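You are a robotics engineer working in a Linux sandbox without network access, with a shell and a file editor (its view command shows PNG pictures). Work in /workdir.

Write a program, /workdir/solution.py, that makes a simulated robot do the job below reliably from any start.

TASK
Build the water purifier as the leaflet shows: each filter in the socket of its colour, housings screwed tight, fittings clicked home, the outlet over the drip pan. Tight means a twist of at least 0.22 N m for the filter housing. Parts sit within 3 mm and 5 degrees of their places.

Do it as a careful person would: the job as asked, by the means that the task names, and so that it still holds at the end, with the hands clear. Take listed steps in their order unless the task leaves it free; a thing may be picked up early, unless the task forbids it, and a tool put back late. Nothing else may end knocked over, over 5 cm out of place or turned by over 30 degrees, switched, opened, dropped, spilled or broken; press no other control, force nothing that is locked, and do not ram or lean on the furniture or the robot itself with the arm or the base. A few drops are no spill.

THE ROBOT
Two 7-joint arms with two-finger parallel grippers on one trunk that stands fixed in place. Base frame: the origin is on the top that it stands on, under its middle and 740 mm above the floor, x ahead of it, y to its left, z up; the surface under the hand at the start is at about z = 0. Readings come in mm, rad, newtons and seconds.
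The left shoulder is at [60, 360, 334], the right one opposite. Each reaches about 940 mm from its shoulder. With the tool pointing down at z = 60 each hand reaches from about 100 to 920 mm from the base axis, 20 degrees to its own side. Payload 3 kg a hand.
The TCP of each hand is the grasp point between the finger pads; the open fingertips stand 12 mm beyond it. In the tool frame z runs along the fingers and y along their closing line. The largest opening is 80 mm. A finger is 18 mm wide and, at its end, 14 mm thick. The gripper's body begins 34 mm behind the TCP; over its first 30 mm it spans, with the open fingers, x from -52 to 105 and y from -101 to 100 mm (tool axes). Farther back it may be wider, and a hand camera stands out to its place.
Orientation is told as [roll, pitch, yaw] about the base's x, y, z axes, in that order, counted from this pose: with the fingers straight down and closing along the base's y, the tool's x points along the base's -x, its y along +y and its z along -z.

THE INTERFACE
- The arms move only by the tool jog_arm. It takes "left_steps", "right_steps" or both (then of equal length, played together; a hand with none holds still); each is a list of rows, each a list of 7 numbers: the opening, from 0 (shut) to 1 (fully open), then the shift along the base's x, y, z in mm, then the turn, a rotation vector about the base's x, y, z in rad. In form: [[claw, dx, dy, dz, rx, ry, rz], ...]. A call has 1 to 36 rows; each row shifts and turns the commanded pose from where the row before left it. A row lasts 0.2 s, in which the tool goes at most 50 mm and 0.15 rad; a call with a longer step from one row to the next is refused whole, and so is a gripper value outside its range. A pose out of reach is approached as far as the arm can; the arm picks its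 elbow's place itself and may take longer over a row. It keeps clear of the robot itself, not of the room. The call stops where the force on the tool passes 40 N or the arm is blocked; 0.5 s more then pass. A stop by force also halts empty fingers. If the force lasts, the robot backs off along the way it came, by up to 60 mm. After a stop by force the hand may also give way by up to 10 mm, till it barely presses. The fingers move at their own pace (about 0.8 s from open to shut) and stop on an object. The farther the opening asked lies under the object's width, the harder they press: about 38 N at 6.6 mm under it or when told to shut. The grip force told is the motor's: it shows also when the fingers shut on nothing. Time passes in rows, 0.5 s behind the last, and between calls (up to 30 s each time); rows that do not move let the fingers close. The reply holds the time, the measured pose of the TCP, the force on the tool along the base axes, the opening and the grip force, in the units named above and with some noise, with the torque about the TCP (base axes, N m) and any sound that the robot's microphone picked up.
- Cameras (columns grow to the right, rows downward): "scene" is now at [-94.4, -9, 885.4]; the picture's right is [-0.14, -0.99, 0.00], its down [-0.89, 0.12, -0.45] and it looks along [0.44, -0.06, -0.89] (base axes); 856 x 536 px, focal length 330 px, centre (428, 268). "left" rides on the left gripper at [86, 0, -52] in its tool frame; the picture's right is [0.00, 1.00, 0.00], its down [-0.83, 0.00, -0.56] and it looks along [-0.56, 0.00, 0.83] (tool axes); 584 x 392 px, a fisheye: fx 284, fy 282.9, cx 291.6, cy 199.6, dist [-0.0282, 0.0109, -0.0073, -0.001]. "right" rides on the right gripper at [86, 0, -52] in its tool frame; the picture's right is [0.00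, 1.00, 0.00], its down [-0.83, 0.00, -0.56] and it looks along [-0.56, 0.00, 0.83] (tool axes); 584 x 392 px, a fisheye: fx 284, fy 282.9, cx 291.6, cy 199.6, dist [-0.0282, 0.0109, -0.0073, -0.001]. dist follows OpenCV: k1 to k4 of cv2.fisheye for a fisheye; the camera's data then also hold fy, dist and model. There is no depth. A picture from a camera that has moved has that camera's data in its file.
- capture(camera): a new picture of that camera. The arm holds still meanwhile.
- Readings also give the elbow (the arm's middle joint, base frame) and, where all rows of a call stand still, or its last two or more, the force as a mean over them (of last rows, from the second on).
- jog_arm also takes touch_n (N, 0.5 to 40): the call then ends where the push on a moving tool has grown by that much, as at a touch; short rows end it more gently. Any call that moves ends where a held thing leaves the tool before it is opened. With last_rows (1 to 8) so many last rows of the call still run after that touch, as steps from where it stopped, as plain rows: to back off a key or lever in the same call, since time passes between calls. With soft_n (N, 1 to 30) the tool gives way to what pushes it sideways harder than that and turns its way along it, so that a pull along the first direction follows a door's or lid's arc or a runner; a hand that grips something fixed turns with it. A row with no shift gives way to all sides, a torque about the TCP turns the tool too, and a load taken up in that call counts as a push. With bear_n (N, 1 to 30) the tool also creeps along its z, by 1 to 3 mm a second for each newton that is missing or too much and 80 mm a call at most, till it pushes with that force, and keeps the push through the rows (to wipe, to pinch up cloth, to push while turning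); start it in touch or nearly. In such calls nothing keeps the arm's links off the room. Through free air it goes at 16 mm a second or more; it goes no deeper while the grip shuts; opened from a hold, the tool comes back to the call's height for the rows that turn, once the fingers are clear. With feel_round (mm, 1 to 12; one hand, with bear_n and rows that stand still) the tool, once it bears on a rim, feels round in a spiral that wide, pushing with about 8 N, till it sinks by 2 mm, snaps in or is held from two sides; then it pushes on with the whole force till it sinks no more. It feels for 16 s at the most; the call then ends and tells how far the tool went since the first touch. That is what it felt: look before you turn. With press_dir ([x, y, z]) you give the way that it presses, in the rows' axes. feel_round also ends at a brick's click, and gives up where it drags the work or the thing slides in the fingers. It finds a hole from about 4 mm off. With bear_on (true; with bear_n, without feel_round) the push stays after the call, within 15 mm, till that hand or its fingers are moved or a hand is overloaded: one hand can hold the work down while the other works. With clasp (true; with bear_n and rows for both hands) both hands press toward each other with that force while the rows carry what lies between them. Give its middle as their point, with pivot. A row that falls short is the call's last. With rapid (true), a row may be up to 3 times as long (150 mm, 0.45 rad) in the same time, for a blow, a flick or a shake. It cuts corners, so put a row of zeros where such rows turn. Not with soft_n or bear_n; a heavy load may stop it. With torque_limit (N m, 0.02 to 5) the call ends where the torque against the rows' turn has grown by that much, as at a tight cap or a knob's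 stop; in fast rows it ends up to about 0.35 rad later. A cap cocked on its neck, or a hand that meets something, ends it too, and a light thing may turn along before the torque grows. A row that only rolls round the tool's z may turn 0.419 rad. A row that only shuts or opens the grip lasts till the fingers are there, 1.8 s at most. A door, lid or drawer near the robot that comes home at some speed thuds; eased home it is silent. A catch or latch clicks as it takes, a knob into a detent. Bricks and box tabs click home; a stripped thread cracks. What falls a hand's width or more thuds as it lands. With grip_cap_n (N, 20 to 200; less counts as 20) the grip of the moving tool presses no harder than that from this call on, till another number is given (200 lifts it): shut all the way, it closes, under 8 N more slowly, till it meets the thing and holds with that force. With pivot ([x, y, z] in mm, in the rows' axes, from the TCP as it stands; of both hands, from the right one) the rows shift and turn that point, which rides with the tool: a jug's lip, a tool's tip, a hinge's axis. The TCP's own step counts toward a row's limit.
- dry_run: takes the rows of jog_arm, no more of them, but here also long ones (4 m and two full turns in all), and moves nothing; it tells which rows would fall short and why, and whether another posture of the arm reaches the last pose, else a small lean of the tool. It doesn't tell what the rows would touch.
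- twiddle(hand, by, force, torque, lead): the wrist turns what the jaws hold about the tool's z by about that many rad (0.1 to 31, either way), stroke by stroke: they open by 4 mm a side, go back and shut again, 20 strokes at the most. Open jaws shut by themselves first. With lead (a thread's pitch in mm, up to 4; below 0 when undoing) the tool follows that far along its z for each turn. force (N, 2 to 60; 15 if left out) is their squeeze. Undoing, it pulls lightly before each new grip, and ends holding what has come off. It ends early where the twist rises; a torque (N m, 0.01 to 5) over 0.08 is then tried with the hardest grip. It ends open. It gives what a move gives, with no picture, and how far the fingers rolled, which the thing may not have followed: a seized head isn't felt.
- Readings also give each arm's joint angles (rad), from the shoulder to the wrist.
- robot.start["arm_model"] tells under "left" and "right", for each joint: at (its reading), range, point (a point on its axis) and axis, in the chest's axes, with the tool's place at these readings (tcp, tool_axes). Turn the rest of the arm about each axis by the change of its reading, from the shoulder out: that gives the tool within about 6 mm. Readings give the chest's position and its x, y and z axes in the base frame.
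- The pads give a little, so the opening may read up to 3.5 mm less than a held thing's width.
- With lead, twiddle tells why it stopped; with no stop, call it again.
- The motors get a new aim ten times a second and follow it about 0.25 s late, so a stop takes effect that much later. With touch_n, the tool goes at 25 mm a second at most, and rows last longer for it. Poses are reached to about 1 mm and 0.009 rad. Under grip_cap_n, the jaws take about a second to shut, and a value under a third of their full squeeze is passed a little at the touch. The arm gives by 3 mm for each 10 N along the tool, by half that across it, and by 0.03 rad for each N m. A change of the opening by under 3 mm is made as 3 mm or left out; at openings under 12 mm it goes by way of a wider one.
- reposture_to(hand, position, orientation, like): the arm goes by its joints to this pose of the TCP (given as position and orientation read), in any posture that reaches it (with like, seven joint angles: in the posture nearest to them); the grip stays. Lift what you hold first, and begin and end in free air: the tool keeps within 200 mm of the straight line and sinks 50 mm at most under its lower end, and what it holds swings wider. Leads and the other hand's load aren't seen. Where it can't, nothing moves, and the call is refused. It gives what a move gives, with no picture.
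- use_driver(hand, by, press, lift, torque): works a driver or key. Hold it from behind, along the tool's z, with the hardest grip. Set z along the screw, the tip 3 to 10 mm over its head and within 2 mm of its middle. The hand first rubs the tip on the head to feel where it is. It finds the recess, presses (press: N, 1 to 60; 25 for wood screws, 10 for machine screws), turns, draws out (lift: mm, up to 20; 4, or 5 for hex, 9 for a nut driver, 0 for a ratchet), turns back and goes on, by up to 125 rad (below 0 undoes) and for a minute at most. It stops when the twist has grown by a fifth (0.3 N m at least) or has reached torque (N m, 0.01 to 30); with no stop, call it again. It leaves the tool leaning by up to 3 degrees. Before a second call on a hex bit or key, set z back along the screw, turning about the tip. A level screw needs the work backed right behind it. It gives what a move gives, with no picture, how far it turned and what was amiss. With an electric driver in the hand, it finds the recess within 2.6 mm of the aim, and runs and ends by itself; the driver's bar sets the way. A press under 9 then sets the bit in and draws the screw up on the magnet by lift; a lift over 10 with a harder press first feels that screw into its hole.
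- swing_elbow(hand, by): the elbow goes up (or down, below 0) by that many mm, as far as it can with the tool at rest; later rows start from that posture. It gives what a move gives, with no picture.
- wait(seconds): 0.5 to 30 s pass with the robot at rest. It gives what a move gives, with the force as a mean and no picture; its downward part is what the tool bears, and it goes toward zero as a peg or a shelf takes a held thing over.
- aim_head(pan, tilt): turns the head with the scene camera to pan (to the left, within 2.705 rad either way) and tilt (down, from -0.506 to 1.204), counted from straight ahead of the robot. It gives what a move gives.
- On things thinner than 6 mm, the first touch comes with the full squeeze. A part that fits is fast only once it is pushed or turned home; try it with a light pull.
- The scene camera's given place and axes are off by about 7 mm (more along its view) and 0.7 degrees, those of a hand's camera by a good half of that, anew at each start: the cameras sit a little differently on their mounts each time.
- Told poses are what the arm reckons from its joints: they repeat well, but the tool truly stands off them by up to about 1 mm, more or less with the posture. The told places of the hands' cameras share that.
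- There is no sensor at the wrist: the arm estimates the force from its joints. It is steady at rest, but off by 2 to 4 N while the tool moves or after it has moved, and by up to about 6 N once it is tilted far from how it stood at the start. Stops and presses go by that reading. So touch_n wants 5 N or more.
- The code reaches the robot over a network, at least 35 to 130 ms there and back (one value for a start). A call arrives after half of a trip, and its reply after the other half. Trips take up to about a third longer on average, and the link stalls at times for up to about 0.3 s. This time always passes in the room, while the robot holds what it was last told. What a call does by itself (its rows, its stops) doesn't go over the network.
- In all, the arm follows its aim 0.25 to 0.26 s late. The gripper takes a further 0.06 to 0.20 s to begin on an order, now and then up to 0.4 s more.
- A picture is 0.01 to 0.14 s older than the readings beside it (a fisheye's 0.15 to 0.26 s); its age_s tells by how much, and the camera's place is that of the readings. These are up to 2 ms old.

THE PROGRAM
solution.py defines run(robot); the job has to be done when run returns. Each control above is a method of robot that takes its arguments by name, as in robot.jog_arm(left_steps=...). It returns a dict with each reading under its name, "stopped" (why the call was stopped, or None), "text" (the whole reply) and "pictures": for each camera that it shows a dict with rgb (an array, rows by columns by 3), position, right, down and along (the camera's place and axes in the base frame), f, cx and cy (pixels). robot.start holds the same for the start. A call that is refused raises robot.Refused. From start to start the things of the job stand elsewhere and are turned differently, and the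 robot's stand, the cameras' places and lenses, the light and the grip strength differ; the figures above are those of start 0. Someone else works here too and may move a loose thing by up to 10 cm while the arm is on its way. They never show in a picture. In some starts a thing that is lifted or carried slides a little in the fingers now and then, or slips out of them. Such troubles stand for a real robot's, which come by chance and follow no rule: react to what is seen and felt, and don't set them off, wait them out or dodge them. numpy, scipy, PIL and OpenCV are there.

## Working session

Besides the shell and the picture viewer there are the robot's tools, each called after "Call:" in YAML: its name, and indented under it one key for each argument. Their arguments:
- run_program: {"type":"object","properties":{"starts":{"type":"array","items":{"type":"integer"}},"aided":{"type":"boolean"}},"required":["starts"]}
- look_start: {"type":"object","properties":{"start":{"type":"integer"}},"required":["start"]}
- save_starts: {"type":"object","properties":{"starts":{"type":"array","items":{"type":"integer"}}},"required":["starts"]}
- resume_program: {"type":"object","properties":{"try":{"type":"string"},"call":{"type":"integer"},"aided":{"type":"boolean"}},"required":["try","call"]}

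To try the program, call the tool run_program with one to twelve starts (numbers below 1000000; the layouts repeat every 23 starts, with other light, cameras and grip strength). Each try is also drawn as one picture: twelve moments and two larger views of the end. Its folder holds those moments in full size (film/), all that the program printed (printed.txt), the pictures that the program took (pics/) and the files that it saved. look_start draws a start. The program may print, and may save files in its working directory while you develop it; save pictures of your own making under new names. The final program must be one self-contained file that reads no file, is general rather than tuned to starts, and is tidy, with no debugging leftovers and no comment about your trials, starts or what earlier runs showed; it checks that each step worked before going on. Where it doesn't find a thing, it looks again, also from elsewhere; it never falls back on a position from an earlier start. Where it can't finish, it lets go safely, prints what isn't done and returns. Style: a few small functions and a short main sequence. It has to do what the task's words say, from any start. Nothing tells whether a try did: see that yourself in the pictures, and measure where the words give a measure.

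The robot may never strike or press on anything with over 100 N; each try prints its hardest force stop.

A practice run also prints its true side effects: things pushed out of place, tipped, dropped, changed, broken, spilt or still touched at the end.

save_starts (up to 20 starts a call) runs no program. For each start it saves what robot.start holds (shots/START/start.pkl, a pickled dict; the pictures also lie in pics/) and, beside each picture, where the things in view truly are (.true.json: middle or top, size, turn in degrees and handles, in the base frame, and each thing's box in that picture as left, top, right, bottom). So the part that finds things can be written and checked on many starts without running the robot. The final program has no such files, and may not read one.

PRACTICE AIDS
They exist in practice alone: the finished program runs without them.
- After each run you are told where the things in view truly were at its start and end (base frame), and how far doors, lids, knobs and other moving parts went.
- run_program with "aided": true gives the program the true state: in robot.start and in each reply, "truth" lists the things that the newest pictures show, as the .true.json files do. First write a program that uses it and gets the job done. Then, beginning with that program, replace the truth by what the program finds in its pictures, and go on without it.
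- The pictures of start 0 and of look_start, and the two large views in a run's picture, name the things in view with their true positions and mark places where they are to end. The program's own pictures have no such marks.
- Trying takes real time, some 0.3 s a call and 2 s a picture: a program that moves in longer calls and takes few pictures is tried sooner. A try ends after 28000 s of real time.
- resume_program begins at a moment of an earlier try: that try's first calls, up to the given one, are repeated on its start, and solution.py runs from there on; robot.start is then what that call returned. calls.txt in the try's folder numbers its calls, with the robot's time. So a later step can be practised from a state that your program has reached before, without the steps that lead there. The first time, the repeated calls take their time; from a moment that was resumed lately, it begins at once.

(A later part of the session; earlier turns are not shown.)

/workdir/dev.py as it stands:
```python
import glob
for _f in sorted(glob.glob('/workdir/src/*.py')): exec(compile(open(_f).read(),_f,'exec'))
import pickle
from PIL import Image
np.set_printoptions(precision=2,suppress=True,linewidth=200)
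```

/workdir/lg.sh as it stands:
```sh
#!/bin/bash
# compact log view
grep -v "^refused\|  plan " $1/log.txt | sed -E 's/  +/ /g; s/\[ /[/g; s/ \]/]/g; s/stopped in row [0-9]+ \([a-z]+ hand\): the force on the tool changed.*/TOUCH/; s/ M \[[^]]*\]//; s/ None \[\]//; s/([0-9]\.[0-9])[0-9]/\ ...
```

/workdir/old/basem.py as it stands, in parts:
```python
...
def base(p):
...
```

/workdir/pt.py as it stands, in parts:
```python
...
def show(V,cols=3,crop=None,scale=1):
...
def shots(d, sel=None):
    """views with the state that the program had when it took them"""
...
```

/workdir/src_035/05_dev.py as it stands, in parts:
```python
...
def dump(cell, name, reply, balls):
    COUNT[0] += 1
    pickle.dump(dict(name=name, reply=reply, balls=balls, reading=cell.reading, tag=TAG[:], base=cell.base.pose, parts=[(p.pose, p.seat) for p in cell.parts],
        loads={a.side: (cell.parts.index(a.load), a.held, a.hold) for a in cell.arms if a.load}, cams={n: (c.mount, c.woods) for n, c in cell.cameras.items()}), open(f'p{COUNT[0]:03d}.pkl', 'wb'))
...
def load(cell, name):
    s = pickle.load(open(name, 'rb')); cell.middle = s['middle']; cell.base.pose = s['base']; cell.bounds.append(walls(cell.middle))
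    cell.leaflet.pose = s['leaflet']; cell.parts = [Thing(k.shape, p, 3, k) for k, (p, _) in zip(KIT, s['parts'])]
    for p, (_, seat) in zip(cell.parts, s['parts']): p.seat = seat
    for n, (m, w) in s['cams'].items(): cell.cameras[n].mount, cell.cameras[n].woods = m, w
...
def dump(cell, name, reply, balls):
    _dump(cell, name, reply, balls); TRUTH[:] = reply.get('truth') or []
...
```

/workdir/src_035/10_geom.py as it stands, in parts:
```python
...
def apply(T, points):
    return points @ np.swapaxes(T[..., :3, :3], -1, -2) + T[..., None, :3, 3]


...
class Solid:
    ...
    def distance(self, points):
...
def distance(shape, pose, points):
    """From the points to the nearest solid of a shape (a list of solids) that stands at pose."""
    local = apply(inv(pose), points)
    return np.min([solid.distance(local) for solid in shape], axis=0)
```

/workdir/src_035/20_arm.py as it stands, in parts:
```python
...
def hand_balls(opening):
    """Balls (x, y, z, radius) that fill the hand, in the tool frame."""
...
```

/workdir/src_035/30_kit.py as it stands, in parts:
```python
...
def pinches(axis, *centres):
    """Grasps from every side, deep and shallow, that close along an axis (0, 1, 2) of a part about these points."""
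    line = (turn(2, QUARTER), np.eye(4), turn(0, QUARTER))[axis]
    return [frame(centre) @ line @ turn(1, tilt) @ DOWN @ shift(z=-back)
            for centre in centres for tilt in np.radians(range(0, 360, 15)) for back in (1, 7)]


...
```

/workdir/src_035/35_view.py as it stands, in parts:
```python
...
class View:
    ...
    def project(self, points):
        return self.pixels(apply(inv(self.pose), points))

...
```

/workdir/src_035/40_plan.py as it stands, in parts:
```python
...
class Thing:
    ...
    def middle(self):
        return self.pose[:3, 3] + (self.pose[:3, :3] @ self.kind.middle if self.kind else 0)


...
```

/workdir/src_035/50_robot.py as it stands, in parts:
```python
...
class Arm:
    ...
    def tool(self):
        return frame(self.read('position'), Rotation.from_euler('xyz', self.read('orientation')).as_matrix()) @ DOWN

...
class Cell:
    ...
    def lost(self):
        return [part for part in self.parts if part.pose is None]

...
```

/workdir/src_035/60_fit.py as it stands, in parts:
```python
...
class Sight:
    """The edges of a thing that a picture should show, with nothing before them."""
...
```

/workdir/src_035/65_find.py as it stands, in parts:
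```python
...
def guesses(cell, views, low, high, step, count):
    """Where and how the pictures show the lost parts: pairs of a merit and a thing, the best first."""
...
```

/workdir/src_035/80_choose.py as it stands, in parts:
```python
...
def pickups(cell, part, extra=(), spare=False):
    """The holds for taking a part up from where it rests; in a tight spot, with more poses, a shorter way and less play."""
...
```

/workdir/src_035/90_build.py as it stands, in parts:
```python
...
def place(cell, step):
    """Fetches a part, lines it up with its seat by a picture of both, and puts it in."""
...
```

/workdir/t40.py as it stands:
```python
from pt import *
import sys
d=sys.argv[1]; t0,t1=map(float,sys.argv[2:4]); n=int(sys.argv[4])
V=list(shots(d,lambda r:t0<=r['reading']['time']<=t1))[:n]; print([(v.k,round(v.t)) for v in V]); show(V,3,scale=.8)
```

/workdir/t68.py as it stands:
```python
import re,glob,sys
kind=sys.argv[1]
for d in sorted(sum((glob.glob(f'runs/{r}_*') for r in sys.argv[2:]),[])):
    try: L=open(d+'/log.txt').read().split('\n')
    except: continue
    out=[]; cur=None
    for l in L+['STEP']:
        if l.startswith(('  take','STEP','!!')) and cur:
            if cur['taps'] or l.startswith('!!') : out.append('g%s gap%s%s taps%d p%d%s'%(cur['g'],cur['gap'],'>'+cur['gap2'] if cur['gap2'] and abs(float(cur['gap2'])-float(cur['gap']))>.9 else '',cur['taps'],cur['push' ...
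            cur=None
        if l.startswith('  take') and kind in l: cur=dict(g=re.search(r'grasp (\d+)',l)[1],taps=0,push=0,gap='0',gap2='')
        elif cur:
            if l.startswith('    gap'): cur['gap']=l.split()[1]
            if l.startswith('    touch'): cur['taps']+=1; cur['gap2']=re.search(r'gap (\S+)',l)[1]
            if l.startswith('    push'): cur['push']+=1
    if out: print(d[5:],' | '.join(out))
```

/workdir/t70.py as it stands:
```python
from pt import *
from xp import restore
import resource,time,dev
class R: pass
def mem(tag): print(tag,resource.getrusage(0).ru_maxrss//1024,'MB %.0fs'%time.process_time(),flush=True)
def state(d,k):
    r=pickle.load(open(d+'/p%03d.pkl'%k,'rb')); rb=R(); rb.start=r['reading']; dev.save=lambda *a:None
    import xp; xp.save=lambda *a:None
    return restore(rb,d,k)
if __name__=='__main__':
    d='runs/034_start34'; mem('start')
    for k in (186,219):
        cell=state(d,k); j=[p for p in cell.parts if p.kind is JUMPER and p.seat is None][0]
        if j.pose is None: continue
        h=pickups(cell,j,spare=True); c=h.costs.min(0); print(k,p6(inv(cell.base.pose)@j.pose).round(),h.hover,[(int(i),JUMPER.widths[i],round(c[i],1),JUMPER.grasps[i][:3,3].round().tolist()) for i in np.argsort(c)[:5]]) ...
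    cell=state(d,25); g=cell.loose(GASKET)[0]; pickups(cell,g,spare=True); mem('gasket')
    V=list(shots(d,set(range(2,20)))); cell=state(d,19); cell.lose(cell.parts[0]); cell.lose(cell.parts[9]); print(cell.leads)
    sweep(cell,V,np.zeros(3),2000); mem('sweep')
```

```bash
cd /workdir; python t68.py jumper 024 025 026 029 030 033 034 035 2>&1 | cut -c1-220; python - <<'E'
from dev import *
for i in range(JUMPER.usual):
    G=JUMPER.grasps[i]; print(i,JUMPER.widths[i],G[:3,3].round(1),'lean %.0f'%np.degrees(np.arccos(-G[2,2])),'cam z',(G@EYE)[2,3].round())
E
```

```text
024_start2 g11 gap57.0 taps0 p0 FAIL:the right arm 
025_start34 g0 gap58.1>57.1 taps3 p0 FAIL:the right hand | g0 gap58.1 taps1 p1 | g14 gap56.1 taps0 p0 FAIL: slipped out o | g11 gap56.1 taps2 p0 FAIL:the right hand | g0 gap58.1 taps1 p1 | g0 gap58.1 taps0 p0 FAIL: slipp
025_start39 g11 gap56.6 taps8 p0 FAIL: does not go i | g0 gap58.0 taps1 p1 | g17 gap0.0 taps0 p0 FAIL: t1183 | g0 gap58.0 taps1 p1 | g5 gap56.3 taps1 p3
025_start5 g0 gap58.1 taps1 p1 | g1 gap0 taps0 p0 FAIL: is not where  | g0 gap58.1 taps1 p1 | g5 gap58.0 taps2 p1
029_start27 g0 gap58.1 taps1 p2 | g1 gap58.1 taps3 p2 | g5 gap56.2 taps1 p1
029_start29 g11 gap57.8>55.8 taps1 p1 | g11 gap57.8 taps0 p0 FAIL: slipped out o | g11 gap0 taps0 p0 FAIL: is not where  | g11 gap58.1 taps0 p0 FAIL: slipped out o | g11 gap57.8 taps0 p0 FAIL: slipped out o | g1 gap58.1 
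029_start32 g6 gap58.0 taps0 p0 FAIL:the base has b | g6 gap58.0 taps0 p0 FAIL:the base has b | g6 gap58.0 taps0 p0 FAIL:the base has b | g6 gap58.0 taps0 p0 FAIL:the base has b | g6 gap58.0 taps0 p0 FAIL:the base has b 
029_start43 g11 gap58.0>56.5 taps8 p0 FAIL: slipped out o | g6 gap56.5 taps0 p0 FAIL:the base has b | g6 gap56.5 taps0 p0 FAIL:the base has b | g6 gap58.0 taps0 p0 FAIL:the base has b | g6 gap56.5 taps0 p0 FAIL:the base 
033_start27 g1 gap58.1 taps1 p3 | g1 gap58.1 taps1 p2 | g5 gap56.2 taps1 p1
034_start34 g4 gap56.1 taps0 p0 FAIL: slipped out o | g0 gap58.1 taps0 p0 FAIL: slipped out o | g1 gap58.1>57.1 taps15 p0 FAIL: does not go i | g2 gap58.1 taps1 p2 | g10 gap56.1 taps0 p0 FAIL: slipped out o | g11 gap57.8
034_start43 g11 gap57.6 taps0 p0 FAIL: slipped out o | g1 gap58.0 taps1 p2 | g11 gap58.0 taps1 p4 FAIL: does not clic | g11 gap57.6 taps0 p0 FAIL: slipped out o | g11 gap58.0>56.2 taps1 p2 | g6 gap56.9 taps1 p2
034_start45 g5 gap58.0 taps0 p0 FAIL: has been move | g5 gap55.9 taps0 p0 FAIL:the gauge has  | g5 gap55.9 taps0 p0 FAIL:the gauge has  | g5 gap55.9 taps0 p0 FAIL:the gauge has  | g0 gap58.2 taps1 p2 | g5 gap55.9 taps0 p
034_start49 g11 gap57.6>55.4 taps1 p1 | g5 gap56.0 taps1 p1 | g3 gap58.0 taps2 p2
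035_start29 g1 gap58.1 taps2 p1 | g0 gap58.1>55.4 taps15 p4 FAIL: does not clic | g1 gap58.1 taps1 p2 | g4 gap56.1 taps1 p2
035_start34 g0 gap58.1 taps1 p1 | g14 gap0.0 taps0 p0 FAIL: t1287 | g5 gap56.1>55.1 taps3 p0 FAIL: slipped out o | g4 gap56.1 taps1 p1 | g0 gap58.1 taps1 p2
035_start45 g5 gap58.0 taps0 p0 FAIL: has been move | g5 gap56.1 taps0 p0 FAIL: has been move | g5 gap58.0 taps0 p0 FAIL: has been move | g0 gap58.2 taps1 p2 | g5 gap55.9 taps0 p0 FAIL:the gauge has  | g1 gap58.2 taps1 p
035_start47 g5 gap56.1 taps1 p1 | g5 gap56.1 taps1 p1 | g0 gap58.1 taps1 p2
035_start54 g5 gap56.2 taps2 p2 | g1 gap58.1>56.2 taps15 p0 FAIL: does not go i | g3 gap58.1 taps1 p1 | g1 gap58.1 taps1 p2
035_start59 g0 gap58.0 taps1 p2 | g0 gap58.0 taps1 p2 | g5 gap58.0 taps1 p2
0 57 [ 0.  0. 19.] lean 0 cam z 71.0
1 57 [ 0.  0. 19.] lean 12 cam z 52.0
2 57 [ 0.  0. 19.] lean 12 cam z 88.0
3 57 [ 0.  0. 19.] lean 24 cam z 32.0
4 57 [-0.  -7.1 21.5] lean 40 cam z 6.0
5 57 [-0.  -7.3 21.5] lean 45 cam z -3.0
6 57 [-0.  -7.5 21.5] lean 55 cam z -19.0
7 57 [-0.  -6.9 21.5] lean 70 cam z -42.0
8 57 [-0.  -4.5 21.5] lean 90 cam z -64.0
9 57 [-0.  -7.  21.5] lean 112 cam z -78.0
10 57 [ 0.   7.5 21.5] lean 55 cam z 122.0
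11 57 [ 0.   7.4 21.5] lean 60 cam z 122.0
12 57 [ 0.   6.4 21.5] lean 75 cam z 118.0
13 57 [ 0.   4.5 21.5] lean 90 cam z 108.0
14 57 [ 0.   7.  21.5] lean 112 cam z 82.0
15 57 [ 0.   7.5 21.5] lean 130 cam z 54.0
16 30 [20.   5.4 14.8] lean 92 cam z 13.0
17 30 [20.   7.9 14.8] lean 92 cam z 14.0
18 30 [20.   7.9 14.8] lean 92 cam z 12.0
19 30 [20.   8.3 14.8] lean 91 cam z 12.0
20 30 [20.   5.4 14.8] lean 92 cam z 13.0
21 30 [20.   7.9 14.8] lean 92 cam z 14.0
22 30 [20.   7.9 14.8] lean 92 cam z 12.0
23 30 [20.   8.3 14.8] lean 91 cam z 12.0
24 30 [-20.    5.4  14.8] lean 92 cam z 13.0
25 30 [-20.    7.9  14.8] lean 92 cam z 14.0
26 30 [-20.    7.9  14.8] lean 92 cam z 12.0
27 30 [-20.    8.3  14.8] lean 91 cam z 12.0
28 30 [-20.    5.4  14.8] lean 92 cam z 13.0
29 30 [-20.    7.9  14.8] lean 92 cam z 14.0
30 30 [-20.    7.9  14.8] lean 92 cam z 12.0
31 30 [-20.    8.3  14.8] lean 91 cam z 12.0
32 10 [ 0.   5.6 20.2] lean 92 cam z 19.0
33 10 [ 0.   5.6 20.2] lean 92 cam z 19.0
```

```bash
cd /workdir; for s in 29 54; do ./lg.sh runs/035_start$s 130 | awk '/STEP jumper/{f=1} f' | grep -B48 -m1 -E '^!! the jumper does not' | grep -v '^ \*' | cut -c1-120; echo; done
```

```text
 take jumper right t1154 grasp 11 w 57 lean 32 hover 90 open 72
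 sight jumper [0.9 0.4] [-0.2 -0.5 0.0] 
 gap 57.8 17.8 [0.1 -0.0 -0.2 0.0 0.0 0.2]
 lifted 57.8 17.0
 held 0.7 0.0 0.7 [-0.5 0.2 -0.2] [-0.1 -0.5 0.1] fit pick 
 down t1186 [-0.2 0.4 1.5 0.0 -0.1 0.0] F [2.4 0.8 -1.6] gap 57.8 TOUCH
 sight jumper [0.8] [1.5 0.3 0.0] 
 take jumper right t1190 grasp 0 w 57 lean 0 hover 90 open 72
 sight jumper [0.8] [0.2 0.0 0.0] 
 gap 58.1 17.7 [-0.0 -0.0 -0.3 -0.1 0.1 0.2]
 lifted 58.1 17.4
 held 0.5 0.4 0.5 [0. 0. 0.] [0. 0. -0.] fit pick 
 whole 0.3 n3 z133 [-0.4 0.0] true [-0.2 -0.2] 0.5
 close 0.5 [-0.3 0.0 -0.0]
 touch t1214 [0.1 -1.2 10.0 0.1 0.0 0.1] F [3.2 1. -0.9] gap 57.8 TOUCH
 bear t1215 [0.2 -1.2 8.7 -0.1 -0.1 -0.2] F [2.3 0.8 9.3] gap 57.8
 touch t1218 [0.1 -0.6 8.3 0.3 0.3 0.4] F [0.3 0.7 -0.2] gap 57.8 TOUCH
 bear t1220 [0.2 -0.8 7.9 0.2 0.3 0.0] F [0.1 -2. 9.5] gap 57.8
 touch t1222 [-0.3 0.2 9.4 -0.0 -0.1 0.1] F [1.4 -0.5 0.] gap 57.5 TOUCH
 bear t1224 [-0.1 -0.2 8.9 -0.1 -0.2 -0.2] F [0. -2.8 7.9] gap 57.8
 touch t1226 [0.2 0.3 8.7 0.3 0.2 0.2] F [0.6 -0.4 -1.2] gap 57.5 TOUCH
 bear t1228 [0.7 -0.5 8.5 0.2 0.3 -0.0] F [-0.2 -3.1 9.9] gap 57.5
 touch t1230 [0.3 -0.1 9.1 -0.2 -0.4 0.4] F [1.1 1.3 -0.4] gap 57.5 TOUCH
 bear t1232 [0.4 -0.6 8.9 -0.0 -0.2 0.0] F [1.9 1.6 7.9] gap 57.5
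 touch t1235 [0.5 -0.9 8.9 -0.0 -0.1 0.0] F [-1.2 -0.5 -1.3] gap 57.5 TOUCH
 bear t1236 [0.6 -1.2 8.7 -0.1 -0.1 -0.1] F [-1.4 -3.7 9.4] gap 57.5
 touch t1239 [0.5 -0.2 9.0 0.0 0.0 0.2] F [0.6 1.6 0.5] gap 57.5 TOUCH
 bear t1240 [0.8 -0.7 8.3 -0.1 0.0 0.1] F [0.7 0.7 10.1] gap 57.5
 touch t1244 [0.3 0.1 8.7 0.4 0.0 0.1] F [1. -0.4 -0.1] gap 57.5 TOUCH
 bear t1245 [0.4 -0.6 8.2 -0.2 0.0 0.1] F [1.7 -2.4 8.] gap 57.5
 touch t1248 [0.2 -0.7 8.6 0.2 -0.0 -0.2] F [1.6 0.3 -0.9] gap 57.1 TOUCH
 bear t1250 [0.3 -1.2 8.2 -0.0 -0.0 -0.] F [1.2 -3.3 9.3] gap 57.1
 touch t1253 [-0.3 -0.4 8.6 0.0 -0.0 0.1] F [0.1 -0.6 -1.5] gap 56.8 TOUCH
 bear t1254 [-0.2 -1.0 7.8 -0.1 -0.0 -0.2] F [0.8 -3.4 8.2] gap 56.8
 touch t1257 [0.5 -0.6 6.6 0.3 -0.0 0.1] F [0.3 0.2 -0.5] gap 55.8 TOUCH
 bear t1259 [0.6 -1.0 5.5 -0.1 -0.2 0.1] F [0.6 -0.5 8.3] gap 55.4
 touch t1262 [-0.5 0.4 5.8 0.2 0.3 -0.1] F [0.2 0.7 -0.7] gap 55.4 TOUCH
 bear t1263 [-0.4 0.3 5.4 0.2 0.0 -0.1] F [-1.7 -1.9 9.1] gap 55.4
 touch t1266 [-0.5 0.6 5.3 0.2 0.0 -0.1] F [1. 0.1 -1.] gap 55.4 TOUCH
 bear t1268 [-0.4 0.1 5.0 -0.3 -0.0 -0.2] F [-2.1 -3.4 9.6] gap 55.4
 touch t1270 [0.2 0.1 5.8 0.2 0.0 0.4] F [0.4 0.8 -0.4] gap 55.4 TOUCH
 bear t1272 [0.4 0.1 5.1 0.1 0.3 0.2] F [-2.1 -2.3 9.4] gap 55.4
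 touch t1274 [-0.4 0.2 4.9 0.1 -0.1 -0.2] F [0.4 1.2 -0.6] gap 55.4 TOUCH
 bear t1276 [-0.1 -0.0 4.7 0.1 -0.1 -0.2] F [-2.1 -1.2 8.9] gap 55.4
 push t1279 [-3.3 -0.7 4.0 -0.2 0.0 -0.2] F [0.3 0.5 0.3] gap 55.1 TOUCH
 push t1283 [-2.5 -1.8 0.0 -0.5 0.2 -0.2] F [1.5 -1.8 21.] gap 54.4
 push t1285 [-2.8 -0.1 -0.3 -0.4 0.2 -0.2] F [1.2 3. 2.2] gap 54.7 TOUCH
 push t1289 [-2.8 -0.1 -1.1 -0.1 0.0 0.1] F [0.1 1.8 1.6] gap 54.7 TOUCH
!! the jumper does not click t1289

 lifted 29.6 18.0
 held 0.5 0.6 0.7 [0. 0. 0.] [0. -0. -0.] fit pick 
 down t1980 [-0.1 0.0 -0.5 0.1 -0.1 0.] F [0. 1.5 -0.1] gap 29.6 TOUCH
 sight jumper [0.8 0.4] [0.3 -1.4 0.0] 
 take jumper left t1983 grasp 5 w 57 lean 47 hover 90 open 72
 sight jumper [0.9 0.4] [0.9 1.1 0.0] 
 gap 56.2 18.0 [0.0 -0.1 -0.6 0.1 0.1 0.1]
 lifted 56.2 17.7
 held 0.6 0.5 0.6 [0. 0. 0.] [-0. 0. -0.] fit pick 
 down t2018 [0.4 0.1 1.8 0.4 -0.0 -0.2] F [-1.9 -0.5 1.3] gap 56.2 TOUCH
 sight jumper [0.6] [-1.2 0.4 0.0] 
 take jumper left t2021 grasp 1 w 57 lean 12 hover 90 open 72
 sight jumper [0.8] [-0.9 0.6 0.0] 
 gap 58.1 18.9 [0.3 0.2 -0.1 0.0 -0.2 0.0]
 lifted 58.1 18.3
 held 0.5 0.4 0.6 [0. 0. 0.] [-0. 0. -0.] fit pick 
 whole 0.4 n8 z118 [0.6 0.8] true [-0.3 0.7] 0.6
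 close 0.4 [1.0 1.0 0.3]
 touch t2043 [0.0 -0.1 10.9 -0.0 -0.0 0.0] F [1. 0.4 0.7] gap 57.8 TOUCH
 bear t2044 [0.3 -0.0 10.4 -0.0 -0. -0.3] F [-0.3 4. 10.6] gap 57.8
 touch t2047 [0.1 0.9 10.6 -0.0 -0.0 0.2] F [1. -1. 0.1] gap 57.8 TOUCH
 bear t2048 [0.2 1.5 9.3 0.0 -0.2 0.0] F [2.1 1.6 10.1] gap 57.8
 touch t2051 [0.5 -0.9 10.1 0.0 -0.1 0.3] F [-0.6 -1.1 1.7] gap 57.8 TOUCH
 bear t2053 [0.7 -1.0 9.6 0.1 -0.0 0.3] F [-1.6 1.6 9.5] gap 57.8
 touch t2055 [-0.4 0.9 9.2 0.0 -0.1 -0.1] F [-0.7 -0.6 1.9] gap 57.4 TOUCH
 bear t2057 [-0.0 0.8 9.0 0.0 -0.2 -0.1] F [-1.1 2. 9.3] gap 57.4
 touch t2060 [-0.7 1.3 9.4 0.0 0.3 -0.1] F [-0.2 -0.6 2.1] gap 57.4 TOUCH
 bear t2061 [-0.6 1.2 9.4 -0.2 0.2 0.1] F [2.8 1.2 9.5] gap 57.4
 touch t2064 [0.4 0.3 9.1 0.2 -0.1 -0.1] F [1.2 -0.4 3.6] gap 57.4 TOUCH
 bear t2065 [0.6 0.4 9.0 0.3 -0.1 -0.1] F [3.3 0.9 7.8] gap 57.4
 touch t2068 [-0.4 -0.1 8.9 -0.3 0.2 -0.1] F [1.2 -1.6 2.8] gap 57.4 TOUCH
 bear t2070 [-0.1 0.1 8.9 -0.3 0.1 -0.2] F [0.4 0.4 7.6] gap 57.4
 touch t2072 [0.4 -0.3 8.8 0.1 -0.1 0.3] F [-0.7 -2. 2.1] gap 57.4 TOUCH
 bear t2074 [0.6 -0.2 8.6 0.1 -0.2 0.3] F [-1.6 0.7 9.4] gap 57.4
 touch t2076 [0.0 -0.4 10.2 -0.2 -0. -0.0] F [-1.1 -0.5 1.5] gap 57.4 TOUCH
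 bear t2078 [0.1 -0.1 9.0 -0.1 0.1 -0.1] F [-1.5 -1.1 8.7] gap 57.4
 touch t2080 [-0.3 0.2 9.0 0.2 0.1 -0.0] F [-0.7 -1.3 2.4] gap 57.4 TOUCH
 bear t2082 [0.0 0.3 8.9 0.2 -0.0 -0.0] F [-1.7 1.5 10.3] gap 57.4
 touch t2085 [-0.1 0.5 8.5 -0.2 -0. -0.0] F [1.3 -0.1 1.6] gap 57.4 TOUCH
 bear t2086 [0.1 0.8 8.4 -0.1 -0.0 0.0] F [2.1 1.7 8.8] gap 57.4
 touch t2089 [0.6 -0.3 8.0 0.3 -0.2 -0.0] F [0.4 -0.2 1.] gap 57.0 TOUCH
 bear t2090 [0.6 0.0 7.3 0.3 -0.4 -0.1] F [-0.6 2.7 9.] gap 57.0
 touch t2093 [0.6 0.2 8.2 -0.1 0.1 0.1] F [1.3 -0.5 1.1] gap 56.2 TOUCH
 bear t2095 [0.8 0.4 8.2 -0.0 -0.0 0.0] F [0.3 0.5 10.2] gap 56.2
 touch t2098 [-0.5 -0.8 7.9 -0.1 0.1 0.1] F [0.1 -0.7 0.4] gap 56.2 TOUCH
 bear t2099 [0.2 -0.2 7.6 -0.0 -0.1 0.1] F [-1. 1.4 8.3] gap 56.2
 touch t2102 [0.2 0.2 7.2 -0.2 -0.1 -0.2] F [-0.1 -0.6 0.6] gap 56.2 TOUCH
 bear t2103 [0.1 0.5 7.1 0.3 -0.2 -0.2] F [-1. -0.7 7.8] gap 56.2
!! the jumper does not go into its seat t2103
```

```bash
cd /workdir; cat > t72.py <<'E'
from t70 import *
import sys
extra=[G for G in pinches(0,(-20,0,5),(20,0,5),(-20,0,2),(20,0,2))]
ok=lambda G,w:(distance(JUMPER.shape,inv(G),hand_balls(w)[:,:3])>hand_balls(w)[:,3]+1).all()
for w in (25,28,34): print(w,sum(ok(G,w) for G in extra))
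extra=[G for G in extra if ok(G,25)]
n=len(JUMPER.grasps); JUMPER.grasps=np.r_[JUMPER.grasps,extra]; JUMPER.widths=np.r_[JUMPER.widths,[19]*len(extra)]
for d,t0,t1 in (('runs/035_start34',1540,2400),('runs/034_start34',1500,4000)):
    last=None
    for k,f in enumerate(sorted(glob.glob(d+'/p[0-9]*.pkl')),1):
        r=pickle.load(open(f,'rb'))
        if not t0<r['reading']['time']<t1: continue
        P=[(i,p) for i,(p,s) in enumerate(r['parts']) if KIT[i] is JUMPER and s is None and p is not None and 40<p[2,3]<70 and not r['loads']]
        if not P or last is not None and norm(P[0][1]-last)<1.5: continue
        last=P[0][1]; cell=state(d,k); j=cell.parts[P[0][0]]
        h=pickups(cell,j,spare=True); c=h.costs.min(0)
        print(k,p6(inv(cell.base.pose)@j.pose).round(),h.hover,h.openings[0]-57,[(int(i),int(JUMPER.widths[i]),round(float(c[i]),1),JUMPER.grasps[i][:3,3].round().tolist()) for i in np.argsort(c)[:3]],flush=True)
E
python t72.py
```

```text
25 88
28 46
34 0
167 [ 130.  -19.   48.  -37.   83. -108.] 90 15 [(141, 58, 0.5, [0.0, 7.0, 24.0]), (12, 57, 0.5, [0.0, 6.0, 22.0]), (171, 58, 0.6, [-0.0, -6.0, 26.0])]
219 [ 91.  -2.  50. -88.   0.   3.] 45 6 [(49, 58, 0.7, [0.0, 7.0, 3.0]), (69, 58, 0.7, [-0.0, -7.0, 3.0]), (348, 19, 1.4, [20.0, 5.0, 0.0])]
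246 [ 93.  -2.  49.   0. 125. 128.] 45 6 [(69, 58, 0.7, [-0.0, -7.0, 3.0]), (115, 58, 1.9, [-0.0, -6.0, 11.0]), (67, 58, 2.0, [-0.0, -6.0, 1.0])]
```

```bash
cd /workdir; cat > t73.py <<'E'
from t70 import *
import sys
d='runs/035_start34'
groups={}
for v in shots(d,lambda r:1440<r['reading']['time']<2400 and r['tag'][:1]==['close']): groups.setdefault(v.tag,[]).append(v)
out=[]
for tag,V in groups.items():
    cell=state(d,V[-1].k); place=np.array([357,145,0.])
    f=guesses(cell,V,place[:2]-120,place[:2]+120,3,20); print(tag,len(V),V[0].t,[(round(m,2),p6(inv(cell.base.pose)@g.pose).round().tolist()) for m,g in f[:2]],flush=True)
    out.append((V[-1].k,f[0][1].pose))
pickle.dump(out,open('cage.pkl','wb'))
E
python t73.py; cat > t72.py <<'E'
from t70 import *
extra=[G for G in pinches(0,(-20,0,5),(20,0,5),(-20,0,2),(20,0,2))]
ok=lambda G,w:(distance(JUMPER.shape,inv(G),hand_balls(w)[:,:3])>hand_balls(w)[:,3]+1).all()
extra=[G for G in extra if ok(G,25)]
n=len(JUMPER.grasps); JUMPER.grasps=np.r_[JUMPER.grasps,extra]; JUMPER.widths=np.r_[JUMPER.widths,[19]*len(extra)]
d='runs/035_start34'
for k,pose in pickle.load(open('cage.pkl','rb')):
        cell=state(d,k); j=cell.lost()[0]; j.pose=pose
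        h=pickups(cell,j,spare=True); c=h.costs.min(0)
        print(k,p6(inv(cell.base.pose)@j.pose).round(),h.hover,h.openings[0]-57,[(int(i),int(JUMPER.widths[i]),round(float(c[i]),1),JUMPER.grasps[i][:3,3].round().tolist()) for i in np.argsort(c)[:3]],flush=True)
E
python t72.py
```

```text
close 103 4 1455.7 [(np.float64(0.81), [-1.0, 6.0, 50.0, -91.0, 15.0, -14.0]), (np.float64(0.81), [-1.0, 6.0, 50.0, -92.0, 15.0, -14.0])]
close 121 4 1598.2 [(np.float64(0.84), [-1.0, 10.0, 49.0, -89.0, 21.0, -21.0]), (np.float64(0.84), [-1.0, 10.0, 49.0, -91.0, 21.0, -21.0])]
close 129 4 1663.2 [(np.float64(0.74), [-1.0, 12.0, 43.0, -34.0, 13.0, -25.0]), (np.float64(0.69), [-1.0, 11.0, 53.0, 38.0, 123.0, 105.0])]
close 133 4 1733.0 [(np.float64(0.83), [-1.0, 10.0, 50.0, -92.0, 20.0, -20.0]), (np.float64(0.83), [-1.0, 10.0, 50.0, -92.0, 20.0, -20.0])]
close 141 4 1787.7 [(np.float64(0.86), [-2.0, 10.0, 51.0, -92.0, 21.0, -17.0]), (np.float64(0.84), [-2.0, 10.0, 51.0, 26.0, 118.0, 110.0])]
close 145 4 1855.8 [(np.float64(0.86), [-2.0, 10.0, 50.0, -92.0, 20.0, -19.0]), (np.float64(0.86), [-2.0, 10.0, 50.0, -92.0, 20.0, -19.0])]
close 149 4 1910.7 [(np.float64(0.84), [-1.0, 12.0, 50.0, -90.0, 24.0, -24.0]), (np.float64(0.84), [-1.0, 12.0, 50.0, -90.0, 24.0, -24.0])]
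close 157 4 1966.6 [(np.float64(0.63), [-3.0, 14.0, 48.0, 28.0, 85.0, 118.0]), (np.float64(0.56), [3.0, 27.0, 36.0, 3.0, 11.0, -18.0])]
close 165 4 2040.3 [(np.float64(0.5), [-124.0, 19.0, 51.0, -49.0, -5.0, 173.0]), (np.float64(0.47), [-136.0, 14.0, 39.0, -1.0, 1.0, -14.0])]
close 169 4 2073.5 [(np.float64(0.87), [-1.0, 12.0, 49.0, 30.0, 109.0, 111.0]), (np.float64(0.87), [-1.0, 12.0, 49.0, 30.0, 109.0, 111.0])]
close 173 4 2119.2 [(np.float64(0.82), [-2.0, 11.0, 50.0, 28.0, 115.0, 109.0]), (np.float64(0.75), [-2.0, 11.0, 51.0, 27.0, 115.0, 107.0])]
close 181 4 2179.8 [(np.float64(0.82), [-2.0, 11.0, 50.0, -91.0, 23.0, -21.0]), (np.float64(0.79), [-2.0, 11.0, 51.0, 29.0, 115.0, 109.0])]
close 189 4 2252.3 [(np.float64(0.48), [-114.0, 9.0, 70.0, 8.0, 173.0, -17.0]), (np.float64(0.48), [-102.0, 11.0, 78.0, -165.0, 24.0, 48.0])]
close 193 4 2286.8 [(np.float64(0.88), [-2.0, 11.0, 49.0, 27.0, 111.0, 112.0]), (np.float64(0.86), [-2.0, 11.0, 49.0, 27.0, 110.0, 113.0])]
close 197 4 2334.0 [(np.float64(0.93), [-2.0, 1.0, 60.0, 14.0, -150.0, -88.0]), (np.float64(0.69), [-2.0, -1.0, 44.0, -72.0, -7.0, 9.0])]
close 205 2 2387.2 [(np.float64(0.67), [-7.0, 18.0, 31.0, -1.0, 2.0, 12.0]), (np.float64(0.65), [-13.0, 36.0, 44.0, -19.0, 91.0, -136.0])]
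107 [ -1.   6.  50. -91.  15. -14.] 45 9 [(406, 19, 5.4, [20.0, -6.0, -2.0]), (377, 19, inf, [-20.0, -5.0, -3.0]), (378, 19, inf, [-20.0, -1.0, 1.0])]
125 [ -1.  10.  49. -89.  21. -21.] 45 6 [(0, 57, inf, [0.0, 0.0, 19.0]), (1, 57, inf, [0.0, 0.0, 19.0]), (2, 57, inf, [0.0, 0.0, 19.0])]
133 [ -1.  12.  43. -34.  13. -25.] 45 6 [(0, 57, inf, [0.0, 0.0, 19.0]), (1, 57, inf, [0.0, 0.0, 19.0]), (2, 57, inf, [0.0, 0.0, 19.0])]
137 [ -1.  10.  50. -92.  20. -20.] 45 6 [(0, 57, inf, [0.0, 0.0, 19.0]), (1, 57, inf, [0.0, 0.0, 19.0]), (2, 57, inf, [0.0, 0.0, 19.0])]
145 [ -2.  10.  51. -92.  21. -17.] 45 6 [(0, 57, inf, [0.0, 0.0, 19.0]), (1, 57, inf, [0.0, 0.0, 19.0]), (2, 57, inf, [0.0, 0.0, 19.0])]
149 [ -2.  10.  50. -92.  20. -19.] 45 6 [(0, 57, inf, [0.0, 0.0, 19.0]), (1, 57, inf, [0.0, 0.0, 19.0]), (2, 57, inf, [0.0, 0.0, 19.0])]
153 [ -1.  12.  50. -90.  24. -24.] 45 6 [(0, 57, inf, [0.0, 0.0, 19.0]), (1, 57, inf, [0.0, 0.0, 19.0]), (2, 57, inf, [0.0, 0.0, 19.0])]
161 [ -3.  14.  48.  28.  85. 118.] 45 6 [(0, 57, inf, [0.0, 0.0, 19.0]), (1, 57, inf, [0.0, 0.0, 19.0]), (2, 57, inf, [0.0, 0.0, 19.0])]
169 [-124.   19.   51.  -49.   -5.  173.] 45 6 [(0, 57, inf, [0.0, 0.0, 19.0]), (1, 57, inf, [0.0, 0.0, 19.0]), (2, 57, inf, [0.0, 0.0, 19.0])]
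173 [ -1.  12.  49.  30. 109. 111.] 45 6 [(0, 57, inf, [0.0, 0.0, 19.0]), (1, 57, inf, [0.0, 0.0, 19.0]), (2, 57, inf, [0.0, 0.0, 19.0])]
177 [ -2.  11.  50.  28. 115. 109.] 45 6 [(0, 57, inf, [0.0, 0.0, 19.0]), (1, 57, inf, [0.0, 0.0, 19.0]), (2, 57, inf, [0.0, 0.0, 19.0])]
185 [ -2.  11.  50. -91.  23. -21.] 45 6 [(0, 57, inf, [0.0, 0.0, 19.0]), (1, 57, inf, [0.0, 0.0, 19.0]), (2, 57, inf, [0.0, 0.0, 19.0])]
193 [-114.    9.   70.    8.  173.  -17.] 45 6 [(0, 57, inf, [0.0, 0.0, 19.0]), (1, 57, inf, [0.0, 0.0, 19.0]), (2, 57, inf, [0.0, 0.0, 19.0])]
197 [ -2.  11.  49.  27. 111. 112.] 45 6 [(0, 57, inf, [0.0, 0.0, 19.0]), (1, 57, inf, [0.0, 0.0, 19.0]), (2, 57, inf, [0.0, 0.0, 19.0])]
201 [  -2.    1.   60.   14. -150.  -88.] 45 9 [(376, 19, 1.2, [-20.0, -4.0, -4.0]), (399, 19, 1.4, [20.0, 2.0, -5.0]), (372, 19, 3.2, [-20.0, 2.0, -5.0])]
207 [-7. 18. 31. -1.  2. 12.] 45 6 [(0, 57, inf, [0.0, 0.0, 19.0]), (1, 57, inf, [0.0, 0.0, 19.0]), (2, 57, inf, [0.0, 0.0, 19.0])]
```

```bash
cd /workdir; ./lg.sh runs/035_start45 150 | grep -B3 'has been moved'; cat > t74.py <<'E'
from t70 import *
d='runs/035_start45'
V=[v for t in (1551,1666,1990,2176) for v in list(shots(d,lambda r:t-3<r['reading']['time']<=t+.6))[-1:]]
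for v in V:
    print(v.k,v.pose[:3,3].round())
    for p in v.parts:
        if p.seat is None and p.pose is not None and p is not v.load and norm(p.middle-v.tool[:3,3])<220:
            s=Sight(v,p,[]); print('  ',p.kind.name,p.middle.round(),round(s.clear,2))
            for u in v.project(apply(p.pose,s.edges[::6,:3])): cv2.circle(v.rgb,tuple(u.round().astype(int).tolist()),0,(255,0,255))
show(V,2,scale=1.3)
E
python t74.py
```

```text
 lifted 58.0 17.2
 held 0.7 0.4 0.6 [-2.7 0.1 0.] [-0. -0. 0.3] SLID fit pick 
 left? jumper [420.4 -264.9 9.1] 0.2 1 
!! the jumper has been moved t1551
--
 lifted 56.1 20.0
 held 0.6 0.6 0.7 [0. 0. 0.] [0. -0. 0.] fit pick 
 left? jumper [421.6 -264.1 9.3] 0.2 1 
!! the jumper has been moved t1666
--
 lifted 58.0 17.6
 held 0.6 0.5 0.6 [0. 0. 0.] [0. 0. 0.] fit pick 
 left? jumper [421.4 -264.0 9.1] 0.2 1 
!! the jumper has been moved t1782
--
 lifted 55.9 20.7
 held 0.6 0.6 0.7 [0. 0. 0.] [-0. -0. -0.] fit pick 
 left? gauge [346.8 -124.5 13.1] 0.1 1 err [0.8 -0.5 0.1]
!! the gauge has been moved t1990
--
 lifted 55.9 20.8
 held 0.5 0.5 0.6 [0. 0. 0.] [-0. 0. 0.] fit pick 
 left? gauge [346.6 -123.8 13.0] 0.1 1 err [0.6 0.2 0.1]
!! the gauge has been moved t2176
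114 [591. -40.  45.]
   jumper [ 420. -265.    9.] 1.0
   knob [373.   1.  10.] 0.89
   gauge [ 347. -124.   13.] 0.71
126 [592. -41.  46.]
   jumper [ 422. -264.    9.] 1.0
   knob [373.   1.  10.] 0.89
   gauge [ 347. -125.   13.] 0.73
160 [ 624. -111.   49.]
   knob [373.   1.  10.] 0.64
   gauge [ 347. -125.   13.] 1.0
178 [ 623. -111.   49.]
   knob [373.   1.  10.] 0.65
   gauge [ 347. -124.   13.] 1.0
```

View /workdir/v/a.png

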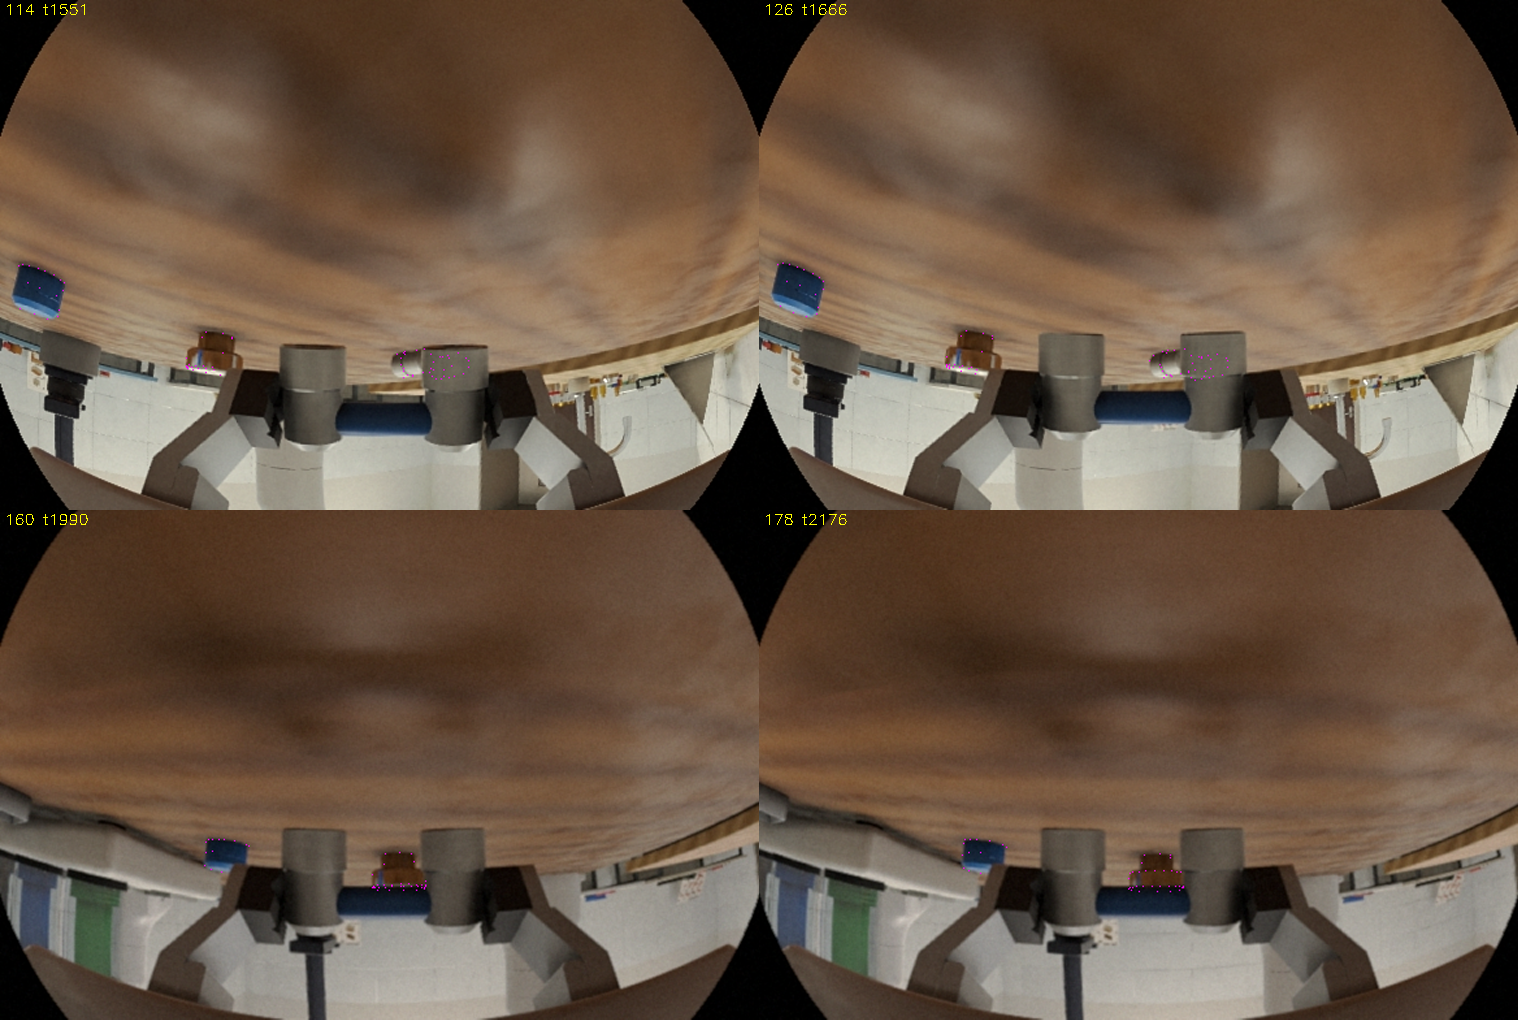

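```bash
cd /workdir; ./lg.sh runs/035_start45 190 | awk '/STEP drip pan/{f=1} f' | sed -n 1,48p; python t40.py runs/035_start45 2400 2475 9
```

```text
STEP drip pan t2401
 take drip pan right t2401 grasp 0 w 71 lean 0 hover 90 open 80
 sight drip pan [0.8] [-0.8 0.2 -0.0] err [-1.1 -1.3 -0.2]
 gap 69.9 43.5 [-0.1 0.4 -0.1 0.1 0.1 -0.1]
 lifted 69.9 44.1
!! the drip pan slipped out of the fingers t2425
 refind base 0.8 [0.1 -0.1 -0.0 0. -0. 0.0]
 true [0.3 1.1] -0.1
 place [271. 132. 0.] t2442
 guesses [('drip pan', 0.5, 0.4), ('drip pan', 0.5, 0.3), ('drip pan', 0.5, 0.3), ('drip pan', 0.5, 0.3)]
 sweep 330 [('drip pan', [271.0, 134.0, 48.0], np.float64(0.8)), ('drip pan', [269.0, 130.0, 54.0], np.float64(0.8)), ('drip pan', [268.0, 128.0, 56.0], np.float64(0.7)), ('drip pan', [280.0
 place [337. 249. 66.] t2498
 guesses [('drip pan', 0.5, 0.6), ('drip pan', 0.5, 0.3), ('drip pan', 0.5, 0.3), ('drip pan', 0.5, 0.3)]
 found drip pan [270. 128. 50.] tilt 178 [0.5 0.6] astray err [-0.7 -4.6 0.9]
STEP drip pan t2526
 shelve drip pan pick 3.3 all 18.3
 take drip pan right t2526 grasp 236 w 55 lean 29 hover 45 open 80
 sight drip pan [0.4] [-0.3 1.9 -0.0] err [-1.1 -2.6 0.9]
 gap 66.7 43.8 [0.0 -0.5 0.0 -0.1 -0.0 -0.6]
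!! the fingers did not close on the drip pan t2553
 refind base 0.8 [-0.2 0.2 -0.0 0. -0. -0.0]
 true [0. 0.9] -0.1
 place [270. 130. 0.] t2574
 guesses [('drip pan', 0.5, 0.4), ('drip pan', 0.5, 0.3), ('drip pan', 0.5, 0.3), ('drip pan', 0.5, 0.2)]
 posture [0.0 -0.6 0.3 2.0 -0.0 1.2 -0.8] [-0.1 -1.0 0.2 2. 0.0 1.4 -0.0] [0.3 -0.9 0.1 1.9 -0.2 1.4 0.2]
 sweep 330 [('drip pan', [273.0, 132.0, 50.0], np.float64(0.7)), ('drip pan', [260.0, 136.0, 66.0], np.float64(0.6)), ('drip pan', [275.0, 125.0, 55.0], np.float64(0.6)), ('drip pan', [325.0
 place [325. 386. 71.] t2630
 guesses [('drip pan', 0.5, 0.3), ('drip pan', 0.4, 0.3), ('drip pan', 0.5, 0.2), ('drip pan', 0.4, 0.3)]
 place [339. 277. 81.] t2674
 guesses [('drip pan', 0.5, 0.4), ('drip pan', 0.6, 0.3), ('drip pan', 0.6, 0.3), ('drip pan', 0.6, 0.3)]
 sweep 2000 [('drip pan', [271.0, 131.0, 48.0], np.float64(0.8)), ('drip pan', [271.0, 130.0, 64.0], np.float64(0.6)), ('drip pan', [260.0, 137.0, 66.0], np.float64(0.6)), ('drip pan', [342.
 place [330. 191. 77.] t2746
 guesses [('drip pan', 0.5, 0.5), ('drip pan', 0.5, 0.4), ('drip pan', 0.5, 0.3), ('drip pan', 0.5, 0.3)]
 found drip pan [269. 131. 53.] tilt 171 [0.5 0.5] astray err [-1.5 -2.1 3.6]
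STEP drip pan t2785
 shelve drip pan pick 0.5 all 18.8
 take drip pan right t2785 grasp 125 w 71 lean 7 hover 90 open 80
 sight drip pan [0.4] [-2.0 2.0 -0.] err [-3.6 -0. 3.6]
 gap 70.4 43.9 [0.2 -0.1 0.1 -0.1 0.1 0.1]
 lifted 70.4 44.0
 held 0.8 0.0 0.8 [2.7 -0.2 7.7] [-0.0 -4. 0.7] SLID fit err [0. -0.8 -2.5] pick err [5.8 1.6 3.5]
 down t2824 [-1.3 -2.2 -1.0 0.1 -0.2 -0.1] F [0.2 -3.9 0.3] gap 70.4 TOUCH
 guesses [('drip pan', 0.7, 0.9), ('drip pan', 0.7, 0.9), ('drip pan', 0.7, 0.9), ('drip pan', 0.7, 0.9)]
 found drip pan [298. -230. 9.] tilt 0 [0.7 0.9] err [1.1 -0.3 -0.2]
 take drip pan right t2856 grasp 4 w 71 lean 30 hover 90 open 80
 sight drip pan [0.9] [-0.5 -0.1 -0.0] err [0.5 -0.4 -0.3]
 gap 70.2 44.4 [0.6 -0.0 -0.2 0.0 -0.0 -0.0]
 lifted 70.2 43.8
[(200, 2401), (201, 2410), (202, 2431), (203, 2434), (204, 2438), (205, 2442), (206, 2449), (207, 2451), (208, 2456)]
```

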